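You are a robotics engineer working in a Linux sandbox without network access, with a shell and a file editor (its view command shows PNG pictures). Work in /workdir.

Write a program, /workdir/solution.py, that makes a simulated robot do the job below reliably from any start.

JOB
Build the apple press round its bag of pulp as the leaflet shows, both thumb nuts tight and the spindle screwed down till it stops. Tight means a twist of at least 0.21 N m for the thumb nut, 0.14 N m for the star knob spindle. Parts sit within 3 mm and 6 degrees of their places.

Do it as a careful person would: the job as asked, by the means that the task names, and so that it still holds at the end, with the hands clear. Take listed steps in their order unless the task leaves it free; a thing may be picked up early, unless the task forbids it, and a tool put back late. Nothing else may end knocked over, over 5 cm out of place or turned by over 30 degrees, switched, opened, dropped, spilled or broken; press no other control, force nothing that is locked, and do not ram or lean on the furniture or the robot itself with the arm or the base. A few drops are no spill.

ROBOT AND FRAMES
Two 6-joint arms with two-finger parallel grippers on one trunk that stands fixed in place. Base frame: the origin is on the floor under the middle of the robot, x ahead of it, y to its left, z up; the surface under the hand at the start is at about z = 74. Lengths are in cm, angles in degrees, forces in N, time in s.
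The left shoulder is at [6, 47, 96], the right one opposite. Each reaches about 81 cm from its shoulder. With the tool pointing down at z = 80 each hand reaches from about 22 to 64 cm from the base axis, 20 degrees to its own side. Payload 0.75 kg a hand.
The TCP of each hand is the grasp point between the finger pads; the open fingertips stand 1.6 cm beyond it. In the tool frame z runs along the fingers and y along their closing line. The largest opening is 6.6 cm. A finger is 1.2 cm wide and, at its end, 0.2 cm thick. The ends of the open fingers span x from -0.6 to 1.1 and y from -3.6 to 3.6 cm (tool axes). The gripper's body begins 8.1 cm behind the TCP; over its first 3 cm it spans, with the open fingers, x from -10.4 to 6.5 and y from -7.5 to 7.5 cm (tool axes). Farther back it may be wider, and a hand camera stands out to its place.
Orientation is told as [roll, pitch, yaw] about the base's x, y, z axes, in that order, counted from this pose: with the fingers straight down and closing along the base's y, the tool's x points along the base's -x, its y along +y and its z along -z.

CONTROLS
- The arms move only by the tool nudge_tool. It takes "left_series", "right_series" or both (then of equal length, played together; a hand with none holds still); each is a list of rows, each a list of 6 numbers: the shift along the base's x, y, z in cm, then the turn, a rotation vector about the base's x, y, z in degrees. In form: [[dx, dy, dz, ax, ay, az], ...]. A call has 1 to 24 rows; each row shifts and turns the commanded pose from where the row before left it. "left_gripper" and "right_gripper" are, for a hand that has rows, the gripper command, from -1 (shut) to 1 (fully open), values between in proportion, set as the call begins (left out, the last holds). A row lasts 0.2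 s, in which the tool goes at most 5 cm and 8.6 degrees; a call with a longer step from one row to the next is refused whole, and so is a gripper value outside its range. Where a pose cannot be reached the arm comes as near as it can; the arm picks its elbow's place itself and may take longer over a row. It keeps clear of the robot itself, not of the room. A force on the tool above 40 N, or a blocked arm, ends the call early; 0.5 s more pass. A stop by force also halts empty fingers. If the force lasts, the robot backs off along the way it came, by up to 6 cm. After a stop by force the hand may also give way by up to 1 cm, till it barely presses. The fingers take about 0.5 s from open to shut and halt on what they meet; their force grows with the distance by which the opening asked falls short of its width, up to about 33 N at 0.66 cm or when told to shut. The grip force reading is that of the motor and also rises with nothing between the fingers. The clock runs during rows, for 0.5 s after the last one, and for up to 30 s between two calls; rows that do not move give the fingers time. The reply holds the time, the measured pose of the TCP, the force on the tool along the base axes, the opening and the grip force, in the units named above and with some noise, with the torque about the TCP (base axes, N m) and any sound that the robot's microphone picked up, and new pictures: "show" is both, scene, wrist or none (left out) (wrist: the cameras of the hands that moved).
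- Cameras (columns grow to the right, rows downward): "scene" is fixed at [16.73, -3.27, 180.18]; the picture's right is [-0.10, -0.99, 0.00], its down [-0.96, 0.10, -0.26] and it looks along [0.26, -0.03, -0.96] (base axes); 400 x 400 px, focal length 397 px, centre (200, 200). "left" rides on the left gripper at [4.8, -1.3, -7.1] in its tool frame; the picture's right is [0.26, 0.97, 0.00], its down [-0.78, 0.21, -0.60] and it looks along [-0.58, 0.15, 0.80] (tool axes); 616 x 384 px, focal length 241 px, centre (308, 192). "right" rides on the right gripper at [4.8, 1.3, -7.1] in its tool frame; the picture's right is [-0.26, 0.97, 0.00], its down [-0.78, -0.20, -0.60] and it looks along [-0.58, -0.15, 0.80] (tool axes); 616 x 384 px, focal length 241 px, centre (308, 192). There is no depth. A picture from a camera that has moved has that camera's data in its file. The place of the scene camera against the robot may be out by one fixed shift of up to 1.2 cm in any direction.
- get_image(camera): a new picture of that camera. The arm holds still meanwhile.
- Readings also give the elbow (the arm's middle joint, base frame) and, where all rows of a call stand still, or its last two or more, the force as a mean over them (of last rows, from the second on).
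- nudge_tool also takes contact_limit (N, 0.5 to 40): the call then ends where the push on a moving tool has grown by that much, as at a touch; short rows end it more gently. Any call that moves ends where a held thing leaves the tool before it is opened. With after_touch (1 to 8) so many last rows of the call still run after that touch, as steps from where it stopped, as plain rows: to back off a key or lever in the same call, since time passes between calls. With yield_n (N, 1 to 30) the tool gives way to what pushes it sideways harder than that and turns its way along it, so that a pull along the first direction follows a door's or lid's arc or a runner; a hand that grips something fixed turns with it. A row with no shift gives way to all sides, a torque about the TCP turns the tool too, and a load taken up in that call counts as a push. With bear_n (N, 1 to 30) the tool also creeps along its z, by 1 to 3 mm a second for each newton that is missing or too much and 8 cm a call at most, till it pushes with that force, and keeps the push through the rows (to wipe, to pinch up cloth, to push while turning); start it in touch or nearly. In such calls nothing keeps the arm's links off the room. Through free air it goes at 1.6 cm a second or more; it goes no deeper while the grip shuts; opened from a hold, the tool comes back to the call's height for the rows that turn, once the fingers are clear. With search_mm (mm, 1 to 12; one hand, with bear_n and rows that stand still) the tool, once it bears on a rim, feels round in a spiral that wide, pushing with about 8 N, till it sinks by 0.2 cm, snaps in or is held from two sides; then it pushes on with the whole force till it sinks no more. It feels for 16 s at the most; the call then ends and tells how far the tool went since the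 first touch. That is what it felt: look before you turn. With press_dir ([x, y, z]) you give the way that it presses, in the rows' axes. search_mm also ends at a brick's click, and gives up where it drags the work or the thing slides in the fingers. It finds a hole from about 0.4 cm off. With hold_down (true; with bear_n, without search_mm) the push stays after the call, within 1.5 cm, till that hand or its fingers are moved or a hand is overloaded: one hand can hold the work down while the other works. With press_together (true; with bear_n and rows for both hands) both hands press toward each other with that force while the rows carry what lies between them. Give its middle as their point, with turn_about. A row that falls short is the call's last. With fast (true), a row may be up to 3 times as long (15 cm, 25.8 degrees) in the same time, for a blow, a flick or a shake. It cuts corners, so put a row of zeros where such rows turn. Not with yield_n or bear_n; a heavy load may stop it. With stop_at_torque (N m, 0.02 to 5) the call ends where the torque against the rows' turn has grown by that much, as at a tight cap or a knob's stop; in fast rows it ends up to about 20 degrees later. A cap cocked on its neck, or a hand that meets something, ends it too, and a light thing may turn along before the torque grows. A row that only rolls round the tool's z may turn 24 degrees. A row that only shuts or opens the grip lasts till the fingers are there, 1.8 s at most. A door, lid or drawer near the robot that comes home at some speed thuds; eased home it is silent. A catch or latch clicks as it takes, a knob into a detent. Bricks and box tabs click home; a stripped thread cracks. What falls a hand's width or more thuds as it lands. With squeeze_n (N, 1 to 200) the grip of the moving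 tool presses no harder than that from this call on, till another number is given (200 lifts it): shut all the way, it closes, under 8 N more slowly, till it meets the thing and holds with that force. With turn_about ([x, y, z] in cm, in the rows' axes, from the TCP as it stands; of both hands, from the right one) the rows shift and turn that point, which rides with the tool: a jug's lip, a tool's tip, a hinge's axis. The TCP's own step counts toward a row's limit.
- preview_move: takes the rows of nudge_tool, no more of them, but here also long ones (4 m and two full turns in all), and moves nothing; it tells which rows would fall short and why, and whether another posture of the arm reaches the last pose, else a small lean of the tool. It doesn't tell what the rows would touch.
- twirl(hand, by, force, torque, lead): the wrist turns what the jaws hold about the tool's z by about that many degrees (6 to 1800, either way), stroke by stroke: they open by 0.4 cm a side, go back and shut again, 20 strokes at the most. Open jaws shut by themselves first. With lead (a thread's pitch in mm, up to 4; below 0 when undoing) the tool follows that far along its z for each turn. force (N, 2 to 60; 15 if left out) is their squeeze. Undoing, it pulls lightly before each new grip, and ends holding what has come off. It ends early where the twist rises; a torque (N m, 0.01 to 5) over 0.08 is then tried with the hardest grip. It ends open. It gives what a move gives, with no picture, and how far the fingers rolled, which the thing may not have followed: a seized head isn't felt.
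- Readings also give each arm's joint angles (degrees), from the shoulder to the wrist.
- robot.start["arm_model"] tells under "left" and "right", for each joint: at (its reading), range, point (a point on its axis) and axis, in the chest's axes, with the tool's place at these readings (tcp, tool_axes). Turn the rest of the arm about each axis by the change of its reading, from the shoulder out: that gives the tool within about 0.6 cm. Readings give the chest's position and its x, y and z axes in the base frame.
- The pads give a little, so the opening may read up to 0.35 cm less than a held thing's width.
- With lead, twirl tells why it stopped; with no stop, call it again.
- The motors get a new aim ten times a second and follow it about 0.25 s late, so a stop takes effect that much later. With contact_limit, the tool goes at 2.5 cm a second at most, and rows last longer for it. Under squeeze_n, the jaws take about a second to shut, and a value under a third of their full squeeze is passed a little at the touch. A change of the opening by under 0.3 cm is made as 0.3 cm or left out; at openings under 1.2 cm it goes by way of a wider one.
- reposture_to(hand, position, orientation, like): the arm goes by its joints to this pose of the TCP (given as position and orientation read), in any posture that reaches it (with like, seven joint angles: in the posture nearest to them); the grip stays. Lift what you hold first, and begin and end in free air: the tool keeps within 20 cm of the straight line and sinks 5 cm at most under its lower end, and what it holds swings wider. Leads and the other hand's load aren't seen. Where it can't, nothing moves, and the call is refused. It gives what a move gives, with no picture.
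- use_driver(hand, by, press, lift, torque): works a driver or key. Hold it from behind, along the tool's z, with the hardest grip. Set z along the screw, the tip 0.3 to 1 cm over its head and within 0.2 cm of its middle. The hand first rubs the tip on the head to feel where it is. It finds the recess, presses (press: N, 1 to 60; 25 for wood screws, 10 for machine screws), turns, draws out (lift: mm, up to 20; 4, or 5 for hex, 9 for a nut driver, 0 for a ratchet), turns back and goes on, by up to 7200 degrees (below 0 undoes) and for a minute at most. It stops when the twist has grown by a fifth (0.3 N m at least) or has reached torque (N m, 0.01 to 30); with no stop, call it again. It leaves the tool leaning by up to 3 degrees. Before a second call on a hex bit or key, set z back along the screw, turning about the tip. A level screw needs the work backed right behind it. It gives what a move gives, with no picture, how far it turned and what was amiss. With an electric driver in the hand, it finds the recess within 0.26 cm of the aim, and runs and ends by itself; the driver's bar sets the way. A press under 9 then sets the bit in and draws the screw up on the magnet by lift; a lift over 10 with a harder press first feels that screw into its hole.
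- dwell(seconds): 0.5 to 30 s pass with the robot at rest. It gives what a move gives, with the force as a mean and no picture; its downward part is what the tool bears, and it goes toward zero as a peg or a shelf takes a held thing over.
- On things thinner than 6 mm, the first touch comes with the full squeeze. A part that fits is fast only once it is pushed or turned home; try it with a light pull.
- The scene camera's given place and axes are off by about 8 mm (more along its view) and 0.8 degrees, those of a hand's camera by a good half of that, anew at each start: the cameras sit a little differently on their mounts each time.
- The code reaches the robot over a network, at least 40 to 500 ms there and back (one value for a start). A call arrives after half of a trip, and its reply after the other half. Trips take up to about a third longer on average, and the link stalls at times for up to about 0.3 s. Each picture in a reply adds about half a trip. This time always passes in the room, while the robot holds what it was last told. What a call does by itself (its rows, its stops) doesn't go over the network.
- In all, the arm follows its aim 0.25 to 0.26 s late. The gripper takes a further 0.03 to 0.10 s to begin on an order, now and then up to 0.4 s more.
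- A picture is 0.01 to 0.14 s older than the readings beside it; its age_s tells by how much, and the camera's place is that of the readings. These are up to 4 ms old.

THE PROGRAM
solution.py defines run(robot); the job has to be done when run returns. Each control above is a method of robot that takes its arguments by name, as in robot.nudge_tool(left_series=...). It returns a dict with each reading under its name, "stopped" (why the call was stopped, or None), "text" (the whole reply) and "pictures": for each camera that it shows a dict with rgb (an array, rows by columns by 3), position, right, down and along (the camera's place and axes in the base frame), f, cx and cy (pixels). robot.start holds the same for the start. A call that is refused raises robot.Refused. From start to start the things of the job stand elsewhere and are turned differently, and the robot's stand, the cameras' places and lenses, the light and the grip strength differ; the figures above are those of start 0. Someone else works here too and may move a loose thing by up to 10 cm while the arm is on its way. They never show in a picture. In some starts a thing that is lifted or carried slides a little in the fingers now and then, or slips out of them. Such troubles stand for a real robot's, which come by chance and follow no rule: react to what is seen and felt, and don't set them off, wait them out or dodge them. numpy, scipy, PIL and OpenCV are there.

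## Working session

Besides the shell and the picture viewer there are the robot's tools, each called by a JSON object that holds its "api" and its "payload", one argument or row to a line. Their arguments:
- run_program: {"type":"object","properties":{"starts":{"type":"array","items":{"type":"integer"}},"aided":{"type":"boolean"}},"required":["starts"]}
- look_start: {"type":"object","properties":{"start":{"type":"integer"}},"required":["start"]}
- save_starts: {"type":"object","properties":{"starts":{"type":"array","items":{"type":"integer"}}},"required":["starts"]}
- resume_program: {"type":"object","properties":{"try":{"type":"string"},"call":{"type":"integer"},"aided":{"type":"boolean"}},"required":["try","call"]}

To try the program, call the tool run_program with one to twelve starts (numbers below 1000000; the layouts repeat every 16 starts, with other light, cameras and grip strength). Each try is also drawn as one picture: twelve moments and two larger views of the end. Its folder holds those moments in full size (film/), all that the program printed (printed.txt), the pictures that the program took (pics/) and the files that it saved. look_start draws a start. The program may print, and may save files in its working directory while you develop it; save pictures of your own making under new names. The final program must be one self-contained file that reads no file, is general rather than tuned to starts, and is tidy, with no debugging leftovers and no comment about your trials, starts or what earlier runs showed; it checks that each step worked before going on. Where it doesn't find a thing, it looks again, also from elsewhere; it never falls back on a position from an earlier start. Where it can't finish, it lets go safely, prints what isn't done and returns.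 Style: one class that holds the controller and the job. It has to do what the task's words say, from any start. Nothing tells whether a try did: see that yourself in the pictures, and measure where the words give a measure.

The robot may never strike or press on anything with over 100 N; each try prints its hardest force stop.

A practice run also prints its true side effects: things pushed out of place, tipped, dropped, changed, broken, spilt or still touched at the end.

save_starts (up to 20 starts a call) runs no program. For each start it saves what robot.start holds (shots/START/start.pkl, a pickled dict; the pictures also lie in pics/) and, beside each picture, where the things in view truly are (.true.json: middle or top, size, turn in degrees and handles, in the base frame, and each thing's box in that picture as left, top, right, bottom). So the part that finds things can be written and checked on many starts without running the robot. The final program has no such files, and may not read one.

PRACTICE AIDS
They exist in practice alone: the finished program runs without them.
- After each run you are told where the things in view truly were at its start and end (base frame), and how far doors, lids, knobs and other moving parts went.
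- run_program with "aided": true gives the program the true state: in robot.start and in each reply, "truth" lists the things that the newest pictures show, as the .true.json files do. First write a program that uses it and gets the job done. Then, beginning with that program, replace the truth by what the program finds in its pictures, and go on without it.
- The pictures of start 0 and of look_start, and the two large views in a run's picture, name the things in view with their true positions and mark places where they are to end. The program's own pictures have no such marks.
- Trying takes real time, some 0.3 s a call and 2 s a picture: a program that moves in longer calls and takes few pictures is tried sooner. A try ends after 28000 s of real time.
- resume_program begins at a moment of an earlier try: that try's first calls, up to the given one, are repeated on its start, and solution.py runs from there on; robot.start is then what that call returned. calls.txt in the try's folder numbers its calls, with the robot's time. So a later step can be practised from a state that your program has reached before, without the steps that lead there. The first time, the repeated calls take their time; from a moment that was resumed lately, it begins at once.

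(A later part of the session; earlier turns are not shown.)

```bash
cd /workdir; cat src/g_fine.py src/i_screw.py src/j_job.py
```

```text
    # -- fine moves

    def correction(self, hand, tool, point):
        """The miss at a point of the tool, the joint changes that end it, and their shares."""
        now = self.arms[hand].joints
        joints = now + np.vstack([np.zeros(6), np.eye(6)])
        misses = step_between(self.tool(hand, joints) @ shift(*point), tool @ shift(*point))
        rates = (misses[0] - misses[1:]) * MISS_WEIGHTS
        home = np.nan_to_num(self.joints_for(hand, tool) - now) * RELUCTANCE ** 2 / 3
        change = solve(rates @ rates.T + np.diag(RELUCTANCE ** 2),
                       rates @ (misses[0] * MISS_WEIGHTS) + home)
        return misses[0], change, norm(rates, axis=1) * abs(change)

    def steer(self, hand, tool, point=TIP, within=0.08, tries=4):
        """Brings a point of the tool to where this pose puts it, in small steps."""
        arm = self.arms[hand]
        for _ in range(tries):
            miss, change, shares = self.correction(hand, tool, point)
            rec("steer", hand, _, miss)  #dbg
            if norm(miss * MISS_WEIGHTS) < within:
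                return
            goal, active = arm.joints + change, shares >= min(0.3 * within, shares.max())
            push = active * FRICTION * np.sign(change)
            self.send(hand, [self.command_for(hand, goal) + arm.trim + push])
            arm.trim = arm.trim + 0.4 * active * (goal - arm.joints).clip(-0.5, 0.5)

    def glide(self, hand, end, step=0.7, start=None, point=TIP):
        """Moves the tool straight to a pose. Returns by how much a point of it falls short."""
        start = self.tool(hand) if start is None else start
        way = step_between(start, end)
        count = int(max(norm(way[:3]) / step, norm(way[3:]) / (6 * step))) + 1
        poses = stepped(start, way * np.linspace(0, 1, count + 1)[:, None])
        self.follow(hand, self.joints_for(hand, poses))
        return ((end - self.tool(hand)) @ shift(*point))[:3, 3]

    # -- choosing a hold

    def reach_cost(self, hand, tools, rises):
        """How awkward these tool poses are, also when drawn back and when lifted."""
        joints = self.joints_for(hand, np.array(
            [tools, tools @ shift(z=-BACK_OFF), shift(z=rises) @ tools]))
        room = slack(joints).min(0)
        low = moved(tools, HAND_CORNERS)[..., Z].min(-1)
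        roll = abs(joints[0][..., [3, 5]]).sum(-1)
        stretch = (60 - joints[[0, 2]][..., 2].min(0)).clip(0, None)
        cost = 8 / (2 + room.clip(0, None)) + np.nan_to_num((roll / 200) ** 2 + stretch ** 2 / 200)
        return np.where((room > 1) & (low > 0.1), cost, np.inf)

    def room_cost(self, hand, tool, width, rise, obstacles, least):
        """How close the hand comes to other things at this pose, on the way there and above it."""
        poses = [tool @ shift(z=-back) for back in (0, BACK_OFF / 3, BACK_OFF)]
        poses += [shift(z=up) @ tool for up in np.arange(rise, 0, -1.5)]
        gap = self.clearance(hand, self.joints_for(hand, np.array(poses)), obstacles,
                             min(width, OPEN), cap=0.8).min()
        return np.inf if gap < least else 4 * max(0.8 - gap, 0) ** 2 + 15 * max(0.1 - gap, 0)

    def cheapest_hold(self, hand, ways, ends, obstacles, limit):
        """The cost, the hold and the choice at each end of a hand's best move under the limit.

        The room round the hand is slow to work out, so only the front runners are checked for it.
        """
        prices = np.array([hold.price for hold in ways])
        for end in ends:
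            end.costs = self.reach_cost(hand, end.tools, end.rises) + end.drops
            end.checked = np.zeros(end.costs.shape, bool)
        for impatience in np.arange(0, 3, 0.003):
            costs = [end.costs + impatience * ~end.checked for end in ends]
            totals = prices + sum(cost.min(1) for cost in costs)
            k = totals.argmin()
            if totals[k] >= limit:
                break
            choice = [cost[k].argmin() for cost in costs]
            fresh = [(end, j) for end, j in zip(ends, choice) if not end.checked[k, j]]
            if not fresh:
                return totals[k], ways[k], choice
            end, j = fresh[-1]
            end.checked[k, j] = True
            end.costs[k, j] += self.room_cost(hand, end.tools[k, j], ways[k].width + end.spare,
                                              end.rises[j], obstacles, end.least)
        return None

    def plan(self, part, source, target, cramped=False):
        """The best way for one hand to take a part from one place to another, or None.

        Without a source, the part is in a hand already and keeps its hold. In a `cramped` place
        the fingers open less and may brush what stands beside the part.
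        """
        kind, obstacles, best = part.kind, self.things(part), None
        hands, ways, spare = list(SIDE), kind.holds, LET_GO if cramped else SPARE
        if source is None:
            hands = [self.hand_with(part)]
            arm = self.arms[hands[0]]
            ways = [Rec(pose=inv(arm.grip), width=arm.gauge + 0.1, price=0)]
        grips = np.array([hold.pose for hold in ways])[:, None]

        def end_at(where, heights, opening, least):
            drops = np.repeat(heights, len(kind.turns))
            poses = where.pose @ np.tile(kind.turns, (len(heights), 1, 1))
            return Rec(poses=poses, tools=shift(z=drops) @ poses @ grips, drops=drops,
                       rises=where.rise - drops, spare=opening, least=least)

        ends = [end_at(source, [0], spare, -0.2 if cramped else 0.1)] if source else []
        ends.append(end_at(target, target.drops, LET_GO, -0.15))
        for hand in hands:
            found = self.cheapest_hold(hand, ways, ends, obstacles, best.cost if best else np.inf)
            if found:
                cost, hold, choice = found
                best = Rec(hand=hand, hold=hold, cost=cost, target=target, spare=spare,
                           start=ends[0].poses[choice[0]], goal=ends[-1].poses[choice[-1]],
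                           drop=ends[-1].drops[choice[-1]])
        return best

    def source_of(self, part):
        """The place where a part is, with the lift that gets it clear; None if it is in a hand."""
        if self.hand_with(part):
            return None
        others, points = self.things(part), moved(part.pose, part.kind.skin)
        for entry in np.arange(0, 9.5, 0.3):
            if distance(others, points + (0, 0, entry + 0.5), 1).min() > 0.35:
                break
        return place(part.pose, entry)

    def halts(self, part):
        """Free places where a part can be set down, standing or lying, to be taken anew."""
        kind, things = part.kind, self.things(part)
        clearings = [shift(x, y, BOARD_TOP) for x, y in CLEARINGS]
        standing = [place(pose) for pose in clearings]
        lying = [place(pose @ side) for pose in clearings for side in kind.sides]
        if kind is SPINDLE:
            standing = [place(CUP @ shift(z=BOARD_TOP), 2.95)]
        if kind is STAVE:
            standing = [*map(socket_place, SOCKET_ORDER[:-5:-1]), *map(holder_place, HOLDERS[::-1])]

        def free(one):
            others, room = (things[len(self.fixed):], 0.3) if one.entry else (things[2:], 1.5)
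            elsewhere = self.hand_with(part) or not sits(part, one)
            return elsewhere and distance(others, moved(one.pose, kind.skin), 2).min() > room

        return [*islice(filter(free, standing), 5), *islice(filter(free, lying), 16)]

    def first_leg(self, part, target, cramped=False):
        """The plan to start with: straight to the target, or to a halt for a new hold."""
        source, halts, last_halts = self.source_of(part), self.halts(part), []
        best = self.plan(part, source, target, cramped)
        for count, halt in enumerate(halts):
            if best and (best.cost < 2 * HALT_PRICE or count > 4):
                break
            last = self.plan(part, halt, target)
            first = last and self.plan(part, source, halt, cramped)
            if last:
                last_halts.append(halt)
            if first:
                first.cost += last.cost + HALT_PRICE
                best = best if best and best.cost <= first.cost else first
        if best:
            return best
        firsts = [self.plan(part, source, halt, cramped) for halt in halts]
        firsts = sorted(filter(None, firsts), key=lambda plan: plan.cost)
        for first in firsts:
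            if any(self.plan(part, first.target, halt) for halt in last_halts[:4]):
                return first
        if firsts:
            return firsts[0]
        if cramped:
            part.sure = False
            raise RuntimeError(f"neither hand can take the {part.kind.name} to its place")
        return self.first_leg(part, target, cramped=True)

    # -- screwing

    def arc(self, part, target):
        """The hand and the hold that give the longest clockwise stroke.

        The arc's `door` is an angle along it at which the hand can come and go.
        """
        turns, things, best = spin(Z, np.arange(270, -270, -6.0)), self.things(part), None
        axis = target.pose[:2, 3]
        ends = shift(*axis, np.array([[part.pose[Z, 3]], [target.thread.seat]]))
        slanted = [hold for hold in part.kind.holds
                   if hold.width > 2 and 15 < np.degrees(np.arcsin(hold.pose[X, Z])) < 62]
        for hand, hold in product(SIDE, slanted):
            tools, opening = ends @ turns @ hold.pose, min(hold.width + WIDE_SPARE, OPEN)
            joints = self.joints_for(hand, tools)
            good = ((slack(joints) > 3) & (joints[..., 2] > 42)).all(0)
            if good.any():
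                good[good] = self.clearance(hand, joints[1, good], things, opening, cap=0.5) > 0.15
            good[1:] &= abs(np.diff(joints[0], axis=0)).max(1) < 25
            roomy, first = (slack(self.joints_for(hand, tools @ shift(z=-BACK_OFF))) > 0).all(0), 0
            for last in range(len(turns)):
                first = max(first, last - 21) if good[last] else last + 1
                length, doors = 6 * (last - first), 6 * np.flatnonzero(roomy[first:last + 1])
                worth = length - 20 * hold.price
                if len(doors) and (best is None or worth > best.worth):
                    best = Rec(hand=hand, axis=axis, first=turns[first] @ hold.pose, length=length,
                               door=doors[len(doors) // 2], width=hold.width, opening=opening,
                               worth=worth)
        if best is None or best.length < 30:
            raise RuntimeError(f"neither hand can turn the {part.kind.name}")
        return best

    def on_arc(self, arc, part, angles):
        """Tool poses at these angles along the arc, at the part's present height."""
        return shift(*arc.axis, part.pose[Z, 3]) @ spin(Z, -np.asarray(angles)) @ arc.first

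    def swing(self, arc, part, start, end, step=6.0, twist=None):
        """Turns the tool along the arc. Tells whether the twist limit ended that."""
        count = int(abs(end - start) / step + 0.99) or 2
        tools = self.on_arc(arc, part, np.linspace(start, end, count + 1))
        return self.follow(arc.hand, self.joints_for(arc.hand, tools), twist)

    def stroke(self, arc, part, thread, start, squeeze, gentle):
        """Grips a part and turns it on. Returns the angle reached and whether it got stiff."""
        hand, arm, tool = arc.hand, self.arms[arc.hand], self.on_arc(arc, part, start)
        end, step, twist = (start + 36, 1.5, thread.twist) if gentle else (arc.length, 6.0, 0.15)
        self.sync(hand)
        self.steer(hand, tool, within=0.12)
        self.set_opening(hand, 0, squeeze_n=squeeze)
        gripped = arm.width > 0.75 * arc.width
        w0 = arm.width  #dbg
        stiff = gripped and self.swing(arc, part, start, min(end, arc.length), step, twist)
        turned = -six_of(self.tool(hand) @ inv(tool))[3 + Z]
        log("stroke", "%.0f+%.0f" % (start, turned), "w %.2f %.2f" % (w0, arm.width), (self.tool(hand) - self.on_arc(arc, part, start + turned))[:3, 3], gentle, stiff)  #dbg
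        self.set_opening(hand, arc.opening, squeeze_n=FULL_SQUEEZE)
        if not gripped:
            raise RuntimeError(f"the fingers have missed the {part.kind.name}")
        sunk = min(thread.pitch * turned / 360, max(part.pose[Z, 3] - thread.seat, 0))
        part.pose = shift(z=-sunk) @ part.pose
        return start + turned, stiff

    def screw(self, part, target):
        """Screws a part down that stands on its thread, stroke by stroke, till it is tight.

        While it runs free, a light grip keeps the press from being shaken. Once it gets stiff, the
        strokes are slow and begin on its flats, so that the grip itself adds no twist. It is tight
        when two of those in a row end at the full twist.
        """
        thread, arc, stops, seated = target.thread, self.arc(part, target), 0, 0
        hand, angle, door = arc.hand, arc.door, self.on_arc(arc, part, arc.door)
        log("ARC", hand, arc.length, arc.door, angle_between(arc.first[:3, 2], -EYE[2, :3]))  #dbg
        self.travel(OTHER[hand], REST)
        self.set_opening(hand, arc.opening)
        self.go_to(hand, door @ shift(z=-BACK_OFF))
        self.steer(hand, door @ shift(z=-2.5), within=0.12)
        self.glide(hand, door)
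        for count in range(120):
            if count % 3 == 0:
                self.check_part(part, [hand], (0.03, 0.03, 0.2, 0.5, 0.5, 0.1), (0, 0, 0.6))
                log("Z", count, part.pose[:3, 3], part.sure)  #dbg
                if not sits(part, target):
                    raise RuntimeError(f"the {part.kind.name} isn't on its thread")
            on_flats = (angle - 3) % thread.flats
            start = on_flats if stops and on_flats < arc.length - 15 else 0
            self.swing(arc, part, angle, start)
            seated += part.pose[Z, 3] < thread.seat + 0.05
            squeeze = thread.squeeze if stops or seated > 4 else LIGHT_SQUEEZE
            angle, stiff = self.stroke(arc, part, thread, start, squeeze, gentle=stops > 0)
            stops = stops + 1 if stiff else 0
            if stops > 2:
                break
        self.sync(hand)
        self.swing(arc, part, angle, arc.door)
        self.glide(hand, self.on_arc(arc, part, arc.door) @ shift(z=-BACK_OFF))
        if stops <= 2:
            raise LookupError(f"the {part.kind.name} doesn't get tight")
        self.watch(hand, part)
        self.check_part(part, [OTHER[hand], hand], (0.1, 0.1, 0.2, 0.5, 0.5, 0.1), (0, 0, 1.5))
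        log("TIGHT", part.pose[:3, 3], part.sure)  #dbg
        truth(self, OTHER[hand], part)  #dbg
        if not part.sure:
            self.seek(part)
        if part.pose[Z, 3] > thread.seat + 0.4:
            raise RuntimeError(f"the {part.kind.name} isn't down")

    # -- setting staves upright

    def crooked_staves(self):
        """Looks the basket over from several sides. Returns the staves that are out of place."""
        staves = list(islice(self.steps(), len(SOCKETS)))
        tops = np.array([(target.pose @ STAVE_TOP)[:3, 3] + (0, 0, 0.2) for _, target in staves])
        need, views = np.ones(len(tops)), []
        for _ in range(4):
            views.append(self.next_view(None, tops, need, views))
        for part, target in staves:
            part.pose = target.pose
        for part, target in staves:
            fit = self.match(part, views, target.pose, (0.1, 0.1, 0.1, 2, 3, 2),
                             spin(Y, span(10, 1)))
            part.sure = fit.share > 0.72 * STAVE.usual
            part.pose = fit.pose if part.sure else part.pose
            log("review", "%.2f" % fit.share, fit.count, ((fit.pose - target.pose) @ STAVE.middle)[:3, 3])  #dbg
        return [(part, target) for part, target in staves if not (part.sure and sits(part, target))]

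    def touch_for(self, part):
        """The hand and the tool pose that best put a fingertip on top of a stave."""
        top, others, offers = (part.pose @ STAVE_TOP)[:3, 3], self.things(part), []
        tools = shift(*top) @ pointing(*grid(span(90, 10), range(15, 76, 6)).T) @ shift(*-NAIL)
        for hand in SIDE:
            costs = self.reach_cost(hand, tools, 2) + 2 * tools[:, Z, Z]
            offers += [(costs[k] + self.room_cost(hand, tools[k], 0, 2, others, 0.3), hand, k)
                       for k in np.flatnonzero(np.isfinite(costs))]
        cost, hand, k = min(offers, default=(np.inf, None, 0))
        log("touch", cost, hand, tools[k][:3, 2])  #dbg
        if cost == np.inf:
            raise RuntimeError("neither hand reaches the leaning stave")
        return hand, tools[k]

    def set_upright(self, part, target):
        """Puts a fingertip on top of a leaning stave and draws the top over the foot."""
        hand, tool = self.touch_for(part)
        x, y, _ = ((target.pose - part.pose) @ STAVE_TOP)[:3, 3]
        way = shift([0, 0, x, x], [0, 0, y, y], [0.6, -0.25, -0.25, 2]) @ tool
        self.set_opening(hand, SPARE)
        self.go_to(hand, shift(z=2) @ tool)
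        self.look(hand)
        self.set_opening(hand, 0)
        self.steer(hand, way[0], NAIL)
        for start, end in zip(way, way[1:]):
            self.glide(hand, end, 0.3, start)
            log("upright", (end - self.tool(hand))[:3, 3], self.arms[hand].force)  #dbg
        self.set_opening(hand, SPARE)

    def straighten_staves(self):
        """Makes sure that all staves stand upright in their sockets."""
        for _ in range(5):
            try:
                crooked = self.crooked_staves()
                if not crooked:
                    return
                for part, target in crooked:
                    if part.sure and norm((part.pose - target.pose)[:3, 3]) < 0.3:
                        self.set_upright(part, target)
                    else:
                        self.install(part, target)
            except self.troubles as trouble:
                self.recover(trouble)
        raise LookupError("a stave won't stand upright")

    # -- the job

    def steps(self):
        """The parts with their places, in the leaflet's order."""
        def of(kind):
            return [part for part in self.parts if part.kind is kind]

        def posts(kind):
            parts = sorted(of(kind), key=lambda part: 0 if part.pose is None else -part.pose[Y, 3])
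            return zip(parts, (POST_Y, -POST_Y))

        yield from zip(of(STAVE), map(socket_place, SOCKET_ORDER))
        yield of(HOOP)[0], place(shift(z=10.58), 1.42, within=0.26, loose=True)
        yield of(BAG)[0], place(shift(z=SOCKET_FLOOR), 8.9, within=0.26, loose=True)
        yield of(PLATE)[0], place(shift(z=9.25), 3.15, within=0.26, loose=True)
        for sleeve, y in posts(SLEEVE):
            yield sleeve, place(shift(0, y, POST_SHOULDER), ROD_TOP - POST_SHOULDER, (0, 1, 2))
        yield of(BEAM)[0], place(shift(z=15.28), ROD_TOP - 15.28, within=0.3)
        for nut, y in posts(NUT):
            yield nut, place(shift(0, y, 17.63), ROD_TOP - 17.63, thread=NUT_THREAD)
        yield of(SPINDLE)[0], place(shift(z=14.8), 2.06, (0, 0.6), thread=SPINDLE_THREAD)

    def put_down(self, hand):
        """Sets a held part down in a free place, or else lowers it till it touches, and lets go."""
        arm, part = self.arms[hand], self.arms[hand].held
        for halt in self.halts(part):
            try:
                plan = self.plan(part, None, halt)
                if plan:
                    self.deliver(plan)
                    self.release(plan)
            except self.troubles as trouble:
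                self.recover(trouble)
            if arm.held is None:
                return
        self.nudge(hand, [[0, 0, -1.5, 0, 0, 0]] * 20, contact_limit=12)
        part.pose, arm.held = self.pose_of(part), None
        self.set_opening(hand, min(arm.width + SPARE, OPEN))
        self.sync(hand)

    def park(self):
        """Gets both hands empty and clear of the work."""
        for hand, arm in self.arms.items():
            for _ in range(3):
                try:
                    if arm.held is not None:
                        self.put_down(hand)
                    self.travel(hand, REST)
                    break
                except self.troubles as trouble:
                    self.recover(trouble)

    def build(self):
        """Does the job, or as much of it as can be done."""
        done = 0
        try:
            self.wake()
            self.find_press()
            self.take_stock(self.survey())
            checkpoint(self, "stock")  #dbg
            for part, target in self.steps():
                log("STEP", done, part.kind.name)  #dbg
                if part.kind is HOOP:
                    self.straighten_staves()
                self.install(part, target)
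                checkpoint(self, "step%d" % done)  #dbg
                done += 1
            print("The press is built, the nuts are tight and the spindle is screwed down.")
        except (LookupError, *self.troubles) as trouble:
            log("GIVE UP", trouble)  #dbg
            print(f"Stopped: {trouble}. Not done: {', '.join(kind.name for kind in ORDER[done:])}.")
        self.park()


def run(robot):
    PressBuilder(robot).build()
```

```bash
cd /workdir; cat src/c_arm.py src/e_ctl.py
```

```text
# ---------------------------------------------------------------- the arms

SIDE = {"left": -1, "right": 1}
OTHER = {"left": "right", "right": "left"}
OPEN = 6.6
TIP = np.array([0.25, 0.0, 1.55])  # between the fingertips, in the tool frame
NAIL = np.array([0.72, 0.0, 1.6])  # their corner on the camera's side
JOINT_LOW = np.array([-40, -70, 24, -160, 12, -166])
JOINT_HIGH = np.array([110, 66, 160, 160, 120, 166])
REST = np.array([12.0, -25, 112, 0, 80, 0])
FRICTION = np.array([0.23, 0.72, 0.45, 0.15, 0.12, 0.3])  # how far each joint trails its command
GIVE = np.array([0, 0.57, 0.45, 1.9, 1.7, 0])  # how soft each joint is under a load
LEVERS = np.array([1.2, 1.2, 0.8, 0.4, 0.45, 0.2])  # the most that a degree moves the hand
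FINGER_CORNERS = np.array([
    [-0.239, -0.018, 1.509], [0.743, 0.0, 1.552], [0.089, 0.193, -0.249], [1.741, 0.618, -3.797],
    [0.942, 0.579, -4.281], [-2.4, 0.588, -4.574], [1.659, 2.112, -2.962], [0.677, 0.196, 1.649],
    [-1.19, 0.534, -3.901]])
FINGER = [slab(-4.2, (-2.3, 1.85, 0.58, 2.6), 1.6, (-0.23, 0.75, 0.0, 0.2), step=0),
          slab(-8.0, (-2.5, 3.3, 0.5, 2.6), -5.0, step=0),
          slab(-5.0, (-2.55, 3.0, 0.6, 2.6), -3.9, (-2.2, 1.8, 0.6, 2.5), step=0)]
PALM = [slab(-11.0, (-3.7, 3.3, -7.5, 7.5), -7.6, step=0),
        slab(-14.3, (-11.2, -3.7, -2.2, 2.2), -9.3, step=0),
        slab(-15.0, (-3.7, 2.5, -2.4, 2.4), -11.0, step=0)]
TRUNK = [slab(60, (-30, 18.8, -62, 62), 84.5, step=0)] + [
    box(13, 13, 84, 101, 6, 47 * side, step=0) for side in (-1, 1)]
LINK_RADIUS = 4.2


def shoulder(hand):
    return shift(6, -47 * SIDE[hand], 96)


def chain(hand, joints):
    """Poses of the elbow and the tool, from the shoulder, at these six joint readings."""
    q, side = np.moveaxis(np.asarray(joints, float), -1, 0), SIDE[hand]
    elbow = spin(Z, side * q[0]) @ spin(Y, q[1]) @ shift(6, 0, 30) @ spin(Y, q[2] - 90)
    wrist = elbow @ shift(30) @ spin(X, side * q[3]) @ spin(Y, q[4]) @ spin(X, side * q[5])
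    return elbow, wrist @ shift(20) @ spin(Y, 90)


def unchain(hand, tool):
    """The joint readings for tool poses given from the shoulder; NaN where out of reach."""
    wrist = tool[..., :3, 3] - 20 * tool[..., :3, 2]
    upper, bend = np.hypot(30, 6), np.arctan2(6, 30)
    with np.errstate(invalid="ignore"):
        knee = np.arccos(((wrist ** 2).sum(-1) - upper ** 2 - 900) / (60 * upper))
    rise = np.arctan2(np.hypot(wrist[..., 0], wrist[..., 1]), wrist[..., 2])
    q0, q1, q2 = np.degrees([np.arctan2(wrist[..., 1], wrist[..., 0]), rise - bend - np.arctan2(
        30 * np.sin(knee), upper + 30 * np.cos(knee)), knee + bend])
    w = spin(Y, 90 - q1 - q2) @ spin(Z, -q0) @ tool @ spin(Y, -90)
    q3, q4, q5 = np.degrees([np.arctan2(w[..., 1, 0], -w[..., 2, 0]),
                             np.arccos(w[..., 0, 0].clip(-1, 1)),
                             np.arctan2(w[..., 0, 1], w[..., 0, 2])])
    side = SIDE[hand]
    return np.stack([side * q0, q1, q2, side * q3, q4, side * q5], -1)


def slack(joints):
    """How many degrees the joints stay inside their working range (-99: out of reach)."""
    room = np.minimum(joints - JOINT_LOW, JOINT_HIGH - joints).min(-1)
    return np.nan_to_num(room, nan=-99.0)


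def sag(joints):
    """Command minus reading, in the middle of each joint's friction band."""
    lean = np.radians(np.asarray(joints)[..., 1:2] + 10)
    return (-0.75 - 1.05 * np.sin(lean)) * np.eye(6)[1] + (0, 0, -0.35, 0, 0, 0)


def sweep(start, end, step):
    """Joint readings from start to end, so that no point of the hand moves more than `step`."""
    count = int(norm((end - start) * LEVERS) / step) + 1
    return start + (end - start) * np.arange(1, count + 1)[:, None] / count


def camera_mount(hand):
    """The nominal pose of a hand's camera in the tool frame."""
    side = SIDE[hand]
    return shift(4.8, 1.265 * side, -7.08) @ spin(Z, 14.8 * side) @ spin(Y, -36.64) @ spin(Z, 90)


def mirrored(shape, width):
    """Both fingers at this opening, from the shape of one."""
    one = placed(shape, shift(y=width / 2))
    return one + placed(one, np.diag([1.0, -1, 1, 1]))


def finger_edges(width):
    """The edges of the fingers that the hand's own camera sees."""
    pairs = (0, 1), (0, 5), (7, 6), (1, 3), (2, 4), (2, 8)
    return mirrored([wires([FINGER_CORNERS[list(pair)] for pair in pairs], 0.25)], width)


def camera_body(hand):
    return [box(2.3, 2.2, -9.6, -7.0, 5.45, 1.3 * SIDE[hand], step=0)]


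def link(start, end):
    """A stretch of the arm between two points."""
    pose, way = shift(*start), unit(end - start)
    across = unit(np.cross(way, (0.3, 0.5, 0.8)))
    pose[:3, :3] = np.c_[across, np.cross(way, across), way]
    return placed([drum(LINK_RADIUS, -1.5, norm(end - start) + 1.5, step=0)], pose)


# ---------------------------------------------------------------- controller and job

FINGER_SKIN = skin(FINGER[:1], 0.45), skin(FINGER[1:], 1.0)
HAND_CORNERS = np.vstack([solid.corners for solid in FINGER[:1] + PALM + camera_body("left")])
BACK_OFF = 3.5  # how far behind a hold the approach begins
SPARE, WIDE_SPARE, LET_GO = 1.1, 1.4, 0.6  # opening beyond the part: to take, screw, release
EMPTY = 0.4  # fingers that shut further than this hold nothing
LIGHT_SQUEEZE, FULL_SQUEEZE = 10, 200
ARM_GAP, CARRY_HEIGHT, HALT_PRICE = 2.5, 25, 2.0
DETOURS = (0, 4), (0, 8), (3, 7), (0, 13), (5, 12), (10, 4), (10, 16), (18, 12), (16, 24), (30, 0)
MISS_WEIGHTS = np.array([1, 1, 0.3, 0.07, 0.07, 0.07])
RELUCTANCE = np.array([0.08, 0.12, 0.09, 0.03, 0.03, 0.02])  # of each joint, in fine moves
SIGHT = unit(np.array([-0.27, 0.0, 1.0]))  # a hand camera's line of sight between the fingers
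SURVEY = [(0, -4, 0, 20), (0, 0, 45, 35), (-2, 0, -45, 5), (-12, 0, 10, -5), (6, 8, -10, 40),
          (-12, 18, 0, -10), (8, 20, -30, 10), (14, 30, 0, 25), (2, 32, 40, -10),
          (-14, 38, 0, -10), (4, 45, -20, 5), (0, 12, 70, 45)]  # x, y, heading and tilt
CALIBRATION_DOUBT = np.array([1.5, 1.5, 1.5, 4, 4, 4] + [3] * 3 + [2] * 3 + [0.15] * 3 + [0.3] * 3)
FINE_DOUBT, BOLD_DOUBT, WIDE_DOUBT = np.repeat([(0.08, 0.12), (0.3, 0.6), (1.5, 3)], 3, axis=1)
FIX_NOISE = np.diag(np.square([0.02] * 3 + [0.04] * 3))
NO_SHIFT = np.zeros((1, 3))
CELL, CELL_GRID, PROBE = 0.4, (116, 290), 1.0  # a map of the table, at PROBE over it
CELLS = grid(-21.6 + CELL * np.arange(CELL_GRID[0]), -58 + CELL * np.arange(CELL_GRID[1]), [PROBE])
CELLS[:, Z] += BOARD_TOP * on_board(CELLS)


class PressBuilder:
    """Steers both arms, keeps track of the parts and builds the press."""

    def __init__(self, robot):
        self.robot = robot
        self.troubles = (RuntimeError, robot.Refused)
        self.chance = np.random.default_rng(0)
        self.base = EYE
        self.fixed = fixtures()
        self.parts = [new_part(STAVE, holder_place(holder).pose) for holder in HOLDERS]
        self.arms = {hand: Rec(
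            aim=None, trim=np.zeros(6), calibration=np.zeros(18), fixes=[],
            mount=camera_mount(hand), held=None, grip=None, gauge=0.0,
            palm=skin(PALM + camera_body(hand), 1.1)) for hand in SIDE}
        self.note_reply(robot.start)
        for arm in self.arms.values():
            arm.aim = arm.joints + sag(arm.joints)

    # -- readings and the arms' model

    def note_reply(self, reply):
        for hand, arm in self.arms.items():
            pose = shift(*reply[f"{hand}_position"])
            turn = Rotation.from_euler("xyz", reply[f"{hand}_orientation"], degrees=True)
            pose[:3, :3] = turn.as_matrix()
            arm.joints = unchain(hand, inv(shoulder(hand)) @ pose @ spin(Y, 180))
            arm.width = reply[f"{hand}_grip_width"]
            arm.force = np.array(reply[f"{hand}_contact_force"])  #dbg
            arm.torque = np.array(reply[f"{hand}_ft_torque"])  #dbg
        return reply

    def call(self, control, **arguments):
        return self.note_reply(getattr(self.robot, control)(**arguments))

    def nudge(self, hand, rows, **options):
        return self.call("nudge_tool", **{f"{hand}_series": rows}, **options)

    def ends(self, hand, calibration=None):
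        """The calibrated shoulder pose, joint offsets and tool offset."""
        c = self.arms[hand].calibration if calibration is None else calibration
        return self.base @ shoulder(hand) @ motion(c[6:12]), c[:6], motion(c[12:])

    def tool(self, hand, joints=None, calibration=None):
        """Where the tool truly is at these joint readings (by default, the newest)."""
        root, offsets, flange = self.ends(hand, calibration)
        joints = self.arms[hand].joints if joints is None else joints
        return root @ chain(hand, joints + offsets)[1] @ flange

    def joints_for(self, hand, tool):
        """The joint readings at which the tool truly has this pose."""
        root, offsets, flange = self.ends(hand)
        return unchain(hand, inv(root) @ tool @ inv(flange)) - offsets

    def spine(self, hand, joints):
        """The elbow, the wrist and the back of the gripper."""
        root, offsets, _ = self.ends(hand)
        elbow, tool = [root @ pose for pose in chain(hand, joints + offsets)]
        return np.concatenate([elbow[..., None, :3, 3],
                               moved(tool, np.array([[0, 0, -20.0], [0, 0, -17.0]]))], -2)

    def body(self, hand, joints=None, width=None):
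        """The arm and its gripper as a shape."""
        arm = self.arms[hand]
        joints = arm.joints if joints is None else joints
        elbow, wrist, back = self.spine(hand, joints)
        gripper = mirrored(FINGER, arm.width if width is None else width) + PALM + camera_body(hand)
        return placed(gripper, self.tool(hand, joints)) + link(elbow, wrist) + link(wrist, back)

    # -- what stands where

    def hand_with(self, part):
        return next((hand for hand, arm in self.arms.items() if arm.held is part), None)

    def pose_of(self, part):
        hand = self.hand_with(part)
        return self.tool(hand) @ self.arms[hand].grip if hand else part.pose

    def things(self, leave_out=None):
        """Table and board, then the other fixtures, then every part whose place is known."""
        shape = list(self.fixed)
        for part in self.parts:
            if part.pose is not None and part is not leave_out:
                shape += placed(part.kind.shape, self.pose_of(part))
        return shape

    def clearance(self, hand, joints, obstacles, width=None, load=None, cap=2.0):
        """The least gap from the arm, and the points `load` that it carries, to the obstacles."""
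        arm, joints = self.arms[hand], np.reshape(joints, (-1, 6))
        sets = [(arm.palm, 0.6)] + ([] if load is None else [(load, 0.0)])
        for points, pad in zip(FINGER_SKIN, (0.0, 0.4)):
            one = points + (0, (arm.width if width is None else width) / 2, 0)
            sets.append((np.vstack([one, one * (1, -1, 1)]), pad))
        local = np.vstack([points for points, _ in sets])
        pads = np.concatenate([np.full(len(points), pad) for points, pad in sets])
        gaps = distance(obstacles, moved(self.tool(hand, joints), local).reshape(-1, 3), cap + 0.6)
        elbow, wrist, back = np.moveaxis(self.spine(hand, joints), 1, 0)
        axis = np.stack([back] + [wrist + (elbow - wrist) * k / 12 for k in range(13)], 1)
        links = distance(obstacles, axis.reshape(-1, 3), cap + LINK_RADIUS) - LINK_RADIUS
        return np.minimum((gaps.reshape(len(joints), -1) - pads).min(1),
                          links.reshape(len(joints), -1).min(1))

    def load_of(self, hand):
        """Points all over the held part, in the tool frame."""
        arm = self.arms[hand]
        return None if arm.held is None else moved(arm.grip, arm.held.kind.skin)

    # -- moving

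    def send(self, hand, aims, twist=None):
        """Runs the arm through these joint commands. Tells whether the twist limit ended that."""
        arm, rows = self.arms[hand], []
        poses = chain(hand, np.vstack([arm.aim, aims]))[1]
        before = arm.joints  #dbg
        for row in step_between(poses[:-1], poses[1:]):
            count = int(max(norm(row[:3]) / 4.5, norm(row[3:]) / 8)) + 1
            rows += [(row / count).tolist()] * count
        options = {"stop_at_torque": twist} if twist else {}
        for first in range(0, len(rows), 24):
            reply = self.nudge(hand, rows[first:first + 24], **options)
            if reply["stopped"] or any("out of reach" in key for key in reply):
                arm.aim, cause = arm.joints + sag(arm.joints) + arm.trim, str(reply["stopped"])
                if twist and ("torque" in cause or "left the tool" in cause):
                    return "torque" in cause
                raise RuntimeError(f"the {hand} arm stopped short: {cause}")
        rec("send", hand, arm.aim, np.array(aims), before, arm.joints, arm.trim, reply["clock"], arm.held is not None, arm.force)  #dbg
        arm.aim = np.array(aims[-1])
        return False

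    def command_for(self, hand, joints):
        """The joint command at which the arm, with what it holds, comes to these readings."""
        held = self.arms[hand].held
        heights = chain(hand, joints[..., None, :] + np.eye(7, 6, -1))[1][..., Z, 3]
        levers = heights[..., 1:] - heights[..., :1]
        return joints + sag(joints) + (0 if held is None else held.kind.weight) * GIVE * levers

    def follow(self, hand, path, twist=None):
        """Runs the arm on from path[0] through these readings, making up for sag and friction."""
        arm, way = self.arms[hand], np.diff(path, axis=0)
        if slack(path[-1]) < -6 or np.isnan(path).any():
            raise RuntimeError(f"the {hand} arm doesn't reach")
        idle = abs(way).max(0) < 0.12 * abs(way).max()
        push = np.clip(np.where(idle, (path[-1] - arm.joints) / 0.1, way / 0.02), -1, 1)
        return self.send(hand, self.command_for(hand, path[1:]) + arm.trim + FRICTION * push, twist)

    def sync(self, hand):
        """Sets the commanded pose to a known one. The hand has to be in free air."""
        arm = self.arms[hand]
        aim = self.command_for(hand, np.clip(arm.joints, JOINT_LOW, JOINT_HIGH))
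        pose = shoulder(hand) @ chain(hand, aim)[1] @ spin(Y, 180)
        angles = Rotation.from_matrix(pose[:3, :3]).as_euler("xyz", degrees=True)
        try:
            self.call("reposture_to", hand=hand, position=pose[:3, 3].tolist(),
                      orientation=angles.tolist(), like=np.insert(aim, 2, 0).tolist())
        except self.robot.Refused:
            return
        arm.aim, arm.trim = aim, np.zeros(6)

    def route(self, hand, goal, margin=1.2):
        """Way points to these joint readings that keep clear of everything, or None."""
        arm = self.arms[hand]
        things, other, load = self.things(arm.held), self.body(OTHER[hand]), self.load_of(hand)

        def gaps(joints):
            to_things = self.clearance(hand, joints, things, load=load, cap=margin)
            to_other = self.clearance(hand, joints, other, load=load, cap=margin + ARM_GAP)
            return np.array([to_things, to_other - ARM_GAP])

        ends = np.array([arm.joints, goal])
        tools, at_ends = self.tool(hand, ends), gaps(ends).clip(None, margin) - 0.15

        def clear(start, end):
            path = sweep(start, end, 1.5)
            away = cdist(self.tool(hand, path)[:, :3, 3], tools[:, :3, 3])
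            need = np.minimum((at_ends[:, None] + 0.15 * away).min(2), margin - 0.1)
            return all((gaps(path[k::3]) >= need[:, k::3]).all() for k in range(min(3, len(path))))

        if at_ends[1, 1] < 0:
            return None
        way = list(ends) if clear(*ends) else self.detour(hand, ends, clear)
        if way is None:
            return None
        return (way if arm.held is None else self.lowered(hand, way, clear))[1:]

    def detour(self, hand, ends, clear):
        """A free way between two postures, or None. It grows from both ends, upward and back."""
        ways, chance = [[[end]] for end in ends], np.random.default_rng(0)
        for turn in range(2 * len(DETOURS) + 200):
            own, far = ways[turn % 2], ways[1 - turn % 2]
            usual = turn < 2 * len(DETOURS)
            way = own[0 if usual else chance.integers(len(own))]
            tool = self.tool(hand, way[-1])
            back = unit((self.ends(hand)[0] - tool)[:3, 3] * (1, 1, 0))
            draw, rise = DETOURS[turn // 2] if usual else chance.uniform(0, 2.5 * len(way), 2)
            step = back * draw + (0, 0, rise) + (not usual) * chance.normal(0, (4, 4, 0))
            joints = self.joints_for(hand, shift(*step) @ tool) if draw < 30 else REST
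            if slack(joints) > -3 and clear(way[-1], joints):
                own.append(way + [joints])
                for end in far if usual else far[-3:]:
                    if clear(joints, end[-1]):
                        return (own[-1] + end[::-1])[::-1 if turn % 2 else 1]
        return None

    def lowered(self, hand, way, clear):
        """The way with its high points drawn in, so that a part is carried low over the table."""
        for share in 0.5, 0.5, 0.25, 0.25:
            for k in range(1, len(way) - 1):
                before, after = way[k - 1], way[k + 1]
                for toward in (before + after) / 2, before, after:
                    trial = way[k] + share * (toward - way[k])
                    was, now = self.tool(hand, np.array([way[k], trial]))[:, Z, 3]
                    lower = was > max(now, CARRY_HEIGHT)
                    if lower and clear(before, trial) and clear(trial, after):
                        way[k] = trial
        return way

    def make_way(self, hand, goal):
        """Way points to these joint readings, or None. The other arm gives way if it has to."""
        other = OTHER[hand]
        for margin in 1.8, 1.2, 0.6, 0.25:
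            stops = self.route(hand, goal, margin)
            if stops is None and norm(self.arms[other].joints - REST) > 5:
                self.run_through(other, self.route(other, REST, margin) or [])
                stops = self.route(hand, goal, margin)
            if stops is not None:
                log("margin", margin) if margin < 1 else None  #dbg
                return stops
        return None

    def travel(self, hand, goal):
        """Takes the arm through free air to these joint readings."""
        stops = self.make_way(hand, goal) if slack(goal) > -6 else None
        if stops is None:
            raise RuntimeError(f"there is no free way for the {hand} arm")
        self.run_through(hand, stops)
        self.sync(hand)

    def go_to(self, hand, tool):
        """Takes the arm through free air to this tool pose."""
        self.travel(hand, self.joints_for(hand, tool))

    def run_through(self, hand, stops):
        """Runs the arm from way point to way point, easing in and out."""
        arm = self.arms[hand]
        for stop in stops:
            count = len(sweep(arm.joints, stop, 4.0 if arm.held is None else 2.5)) + 2
            eased = (1 - np.cos(np.linspace(0, np.pi, count + 1)))[:, None] / 2
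            self.follow(hand, arm.joints + (stop - arm.joints) * eased)

    def set_opening(self, hand, width, **options):
        command = np.interp(width, (0, 1.01, 2.11, 3.31, 4.99, OPEN), (-1, -0.7, -0.35, 0, 0.5, 1))
        self.nudge(hand, [[0.0] * 6], **{f"{hand}_gripper": float(command)}, **options)

    # -- looking

    def picture(self, camera):
        return view_of(self.robot.get_image(camera=camera)["pictures"][camera])

    def snap(self, hand):
        """A picture from a hand's camera, posed by the arm's readings."""
        view, other = self.picture(hand), self.arms[OTHER[hand]]
        view.hand, view.width, view.other = hand, self.arms[hand].width, (other.joints, other.width)
        view.joints = unchain(hand, inv(shoulder(hand)) @ view.pose @ inv(camera_mount(hand)))
        self.arms[hand].joints = view.joints
        return self.posed(view)

    def posed(self, view, change=EYE):
        """Sets a view's camera, and the robot's parts before it, by the arm's calibration."""
        tool = inv(change) @ self.tool(view.hand, view.joints)
        view.pose = tool @ self.arms[view.hand].mount
        fingers = placed(mirrored(FINGER, view.width), tool)
        view.robot = fingers + self.body(OTHER[view.hand], *view.other)
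        return view

    def fix(self, view, doubt, start=EYE, reaches=(2, 1.5, 1, 1)):
        """Places a camera by the edges of the fixtures."""
        others = placed(self.things()[len(self.fixed):], start)
        fit = align(placed(self.fixed, start), view.pose, [view], others, doubt, reaches)
        fit.change = fit.change @ start
        return fit

    def learn(self, view, fit):
        """Keeps a camera fix for the arm's calibration."""
        firm = fit.firmness + 1e-3 * np.eye(6)
        rest = solve(firm, fit.six / np.square(fit.doubt)).clip(-0.5, 0.5)
        camera = inv(fit.change) @ view.pose @ inv(motion(rest))
        weight = np.linalg.cholesky(inv(inv(firm) + FIX_NOISE)).T
        self.arms[view.hand].fixes.append((view.joints, camera, weight))

    def calibrate(self, hand, rounds):
        """Fits joint offsets and the poses of shoulder and tool to the camera fixes."""
        arm = self.arms[hand]
        joints, cameras, weights = [np.array(column) for column in zip(*arm.fixes)]

        def misses(calibration):
            six = six_of(inv(cameras) @ self.tool(hand, joints, calibration) @ arm.mount)
            return (weights @ six[..., None])[..., 0]

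        for _ in range(rounds):
            miss = misses(arm.calibration)
            trust = 1 / np.sqrt(1 + (miss ** 2).mean(1, keepdims=True) / 4)
            rates = np.array([((misses(arm.calibration + 0.01 * way) - miss) * trust).ravel() / 0.01
                              for way in np.eye(18)])
            prior = 1 / CALIBRATION_DOUBT ** 2
            pull = rates @ (miss * trust).ravel() + prior * arm.calibration
            arm.calibration = arm.calibration - solve(rates @ rates.T + np.diag(prior), pull)

    def close_fix(self, view):
        """Places a camera whose pose is nearly known. None if too few fixtures are made out."""
        fine = self.fix(view, FINE_DOUBT)
        bold = self.fix(view, BOLD_DOUBT, reaches=(5, 4, 3, 2, 1.5, 1, 1))
        fit = bold if bold.share > fine.share + 0.07 and bold.count > 100 else fine
        log("  fix", view.hand, round(fit.share, 2), fit.count, fit.six, "BOLD %.2f" % fine.share if fit is bold else "")  #dbg
        return fit if fit.share > 0.4 and fit.count > 60 else None

    def settle(self, view):
        """Places a view's camera as exactly as the fixtures in it allow."""
        fit = self.close_fix(view)
        return self.posed(view, fit.change) if fit else view

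    def look(self, *hands):
        """New pictures from these hands, each of which also refines the arm's calibration."""
        views = [self.snap(hand) for hand in hands]
        for view in views:
            fit = self.close_fix(view)
            if fit:
                self.learn(view, fit)
                self.posed(view, fit.change)
                self.calibrate(view.hand, 1)
        return views

    def sight_poses(self, hand, target, headings, tilts, ranges):
        """Tool poses from which the camera has the target in the free part of its picture."""
        heading, tilt, away = grid(headings, tilts, ranges).T
        to_target = np.asarray(target) - self.ends(hand)[0][:3, 3]
        poses = pointing(heading + np.degrees(np.arctan2(to_target[Y], to_target[X])), tilt)
        reach = self.arms[hand].mount[:3, 3] + away[:, None] * SIGHT
        poses[:, :3, 3] = target - (poses[:, :3, :3] @ reach[..., None])[..., 0]
        return poses

    # -- getting one's bearings

    def wake(self):
        """Opens the hands and draws them up and back to their resting places."""
        for hand in SIDE:
            self.set_opening(hand, OPEN)
            high = self.joints_for(hand, shift(z=8) @ self.tool(hand))
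            if self.tool(hand)[Z, 3] < TABLE_HEIGHT + 30 and slack(high) > 0:
                self.run_through(hand, [high])
            self.run_through(hand, [REST])
            self.sync(hand)

    def find_press(self):
        """Sets the press frame roughly, from the scene camera."""
        turns = shift(48, 0, TABLE_HEIGHT) @ spin(Z, span(20, 2))
        shifts = grid(span(16, 0.4), span(24, 0.4), [0])
        for _ in range(3):
            view = self.picture("scene")
            view.robot = self.body("left") + self.body("right")
            poses = search(self.fixed, turns, shifts, [view], [], 2, 4, 300)
            fits = [align(placed(self.fixed, pose), pose, [view], [], [2] * 6) for pose in poses]
            fit, pose = max(zip(fits, poses), key=lambda pair: pair[0].share)
            if fit.share > 0.55:
                x, y, _, _, _, yaw = six_of(fit.change @ pose)
                self.base = inv(shift(x, y, TABLE_HEIGHT) @ spin(Z, yaw))
                self.fixed += placed(TRUNK, self.base)
                return
        raise LookupError("the press is not to be seen")

    def fit_mount(self, hand, views):
        """Finds how the camera sits on the gripper, from the fingers in its pictures."""
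        mount, doubt = camera_mount(hand), [0.5] * 3 + [0.1] * 3
        own = [Rec(**{**vars(view), "pose": mount, "robot": [], "maps": {}}) for view in views]
        edges = finger_edges(views[0].width)
        starts = search(edges, [EYE], grid(*[span(1.3, 0.1)] * 3), own[:4], [], 2, 2, 60)
        fits = [align(placed(edges, start), mount, own, [], doubt, (5, 4, 3, 2, 1, 1))
                for start in starts]
        fit, start = max(zip(fits, starts), key=lambda pair: pair[0].share)
        self.arms[hand].mount = inv(fit.change @ start) @ mount

    def wide_fix(self, view):
        """Places a camera whose pose is only roughly known."""
        fit = self.fix(view, WIDE_DOUBT, reaches=(4, 3, 2, 1.5, 1, 1))
        if fit.share < 0.7:
            frame = view.pose
            starts = search(self.fixed, frame @ spin(Z, span(10, 2)) @ inv(frame),
                            grid(span(6, 0.2), span(6, 0.2), span(1.5, 1.5)) @ frame[:3, :3].T,
                            [view], [], 2, 4)
            fits = [self.fix(view, WIDE_DOUBT, start, (6, 4, 3, 2, 1.5, 1, 1)) for start in starts]
            fit = max(fits + [fit], key=lambda one: one.share)
        return fit

    def survey_views(self, hand, spots):
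        """Pictures of these spots, each given with a heading and a tilt for the hand."""
        views, (headings, tilts, ranges) = [], (span(30, 15), span(30, 5), (26, 30, 34))
        strain = norm((grid(headings, tilts, ranges) - (0, 0, 26)) * (0.4, 1, 2), axis=1)
        for x, y, heading, tilt in spots:
            poses = self.sight_poses(hand, (x, y, 0), heading + headings, tilt + tilts, ranges)
            joints = self.joints_for(hand, poses)
            front = moved(poses, PALM[1].corners)[..., X].max(1)
            good = (slack(joints) > 5) & (poses[:, Z, 3] > 22) & (front < 15)
            for k in np.argsort(strain + 1e3 * ~good)[:8]:
                if good[k] and self.route(hand, joints[k], 2.0):
                    self.travel(hand, joints[k])
                    views.append(self.snap(hand))
                    break
        self.travel(hand, REST)
        return views

    def first_calibration(self, hand, views):
        """Calibrates an arm from scratch, the best fixes first. Tells whether that worked."""
        arm = self.arms[hand]
        self.fit_mount(hand, views)
        for spread in 0.03, 0.1, 0.3:
            fits = [self.wide_fix(self.posed(view)) for view in views]
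            shares = np.array([fit.share * (fit.count > 150) for fit in fits])
            arm.fixes = []
            for k in np.flatnonzero(shares >= max(shares.max() - spread, min(0.55, shares.max()))):
                self.learn(views[k], fits[k])
            self.calibrate(hand, 4)
            log("calibration", hand, shares, len(arm.fixes))  #dbg
        return (shares > 0.58).sum() >= 6

    def survey(self):
        """Calibrates both arms on the fixtures. Returns the pictures, which cover the table."""
        views = []
        for hand, side in SIDE.items():
            for turn in 0, 12, -12:
                own = self.survey_views(hand, [(x, -side * y, side * heading + turn, tilt)
                                               for x, y, heading, tilt in SURVEY])
                if self.first_calibration(hand, own):
                    break
                self.arms[hand].calibration = np.zeros(18)
            else:
                raise LookupError(f"the {hand} camera doesn't make out the press")
            views += own
        return [self.settle(self.posed(view)) for view in views]
```

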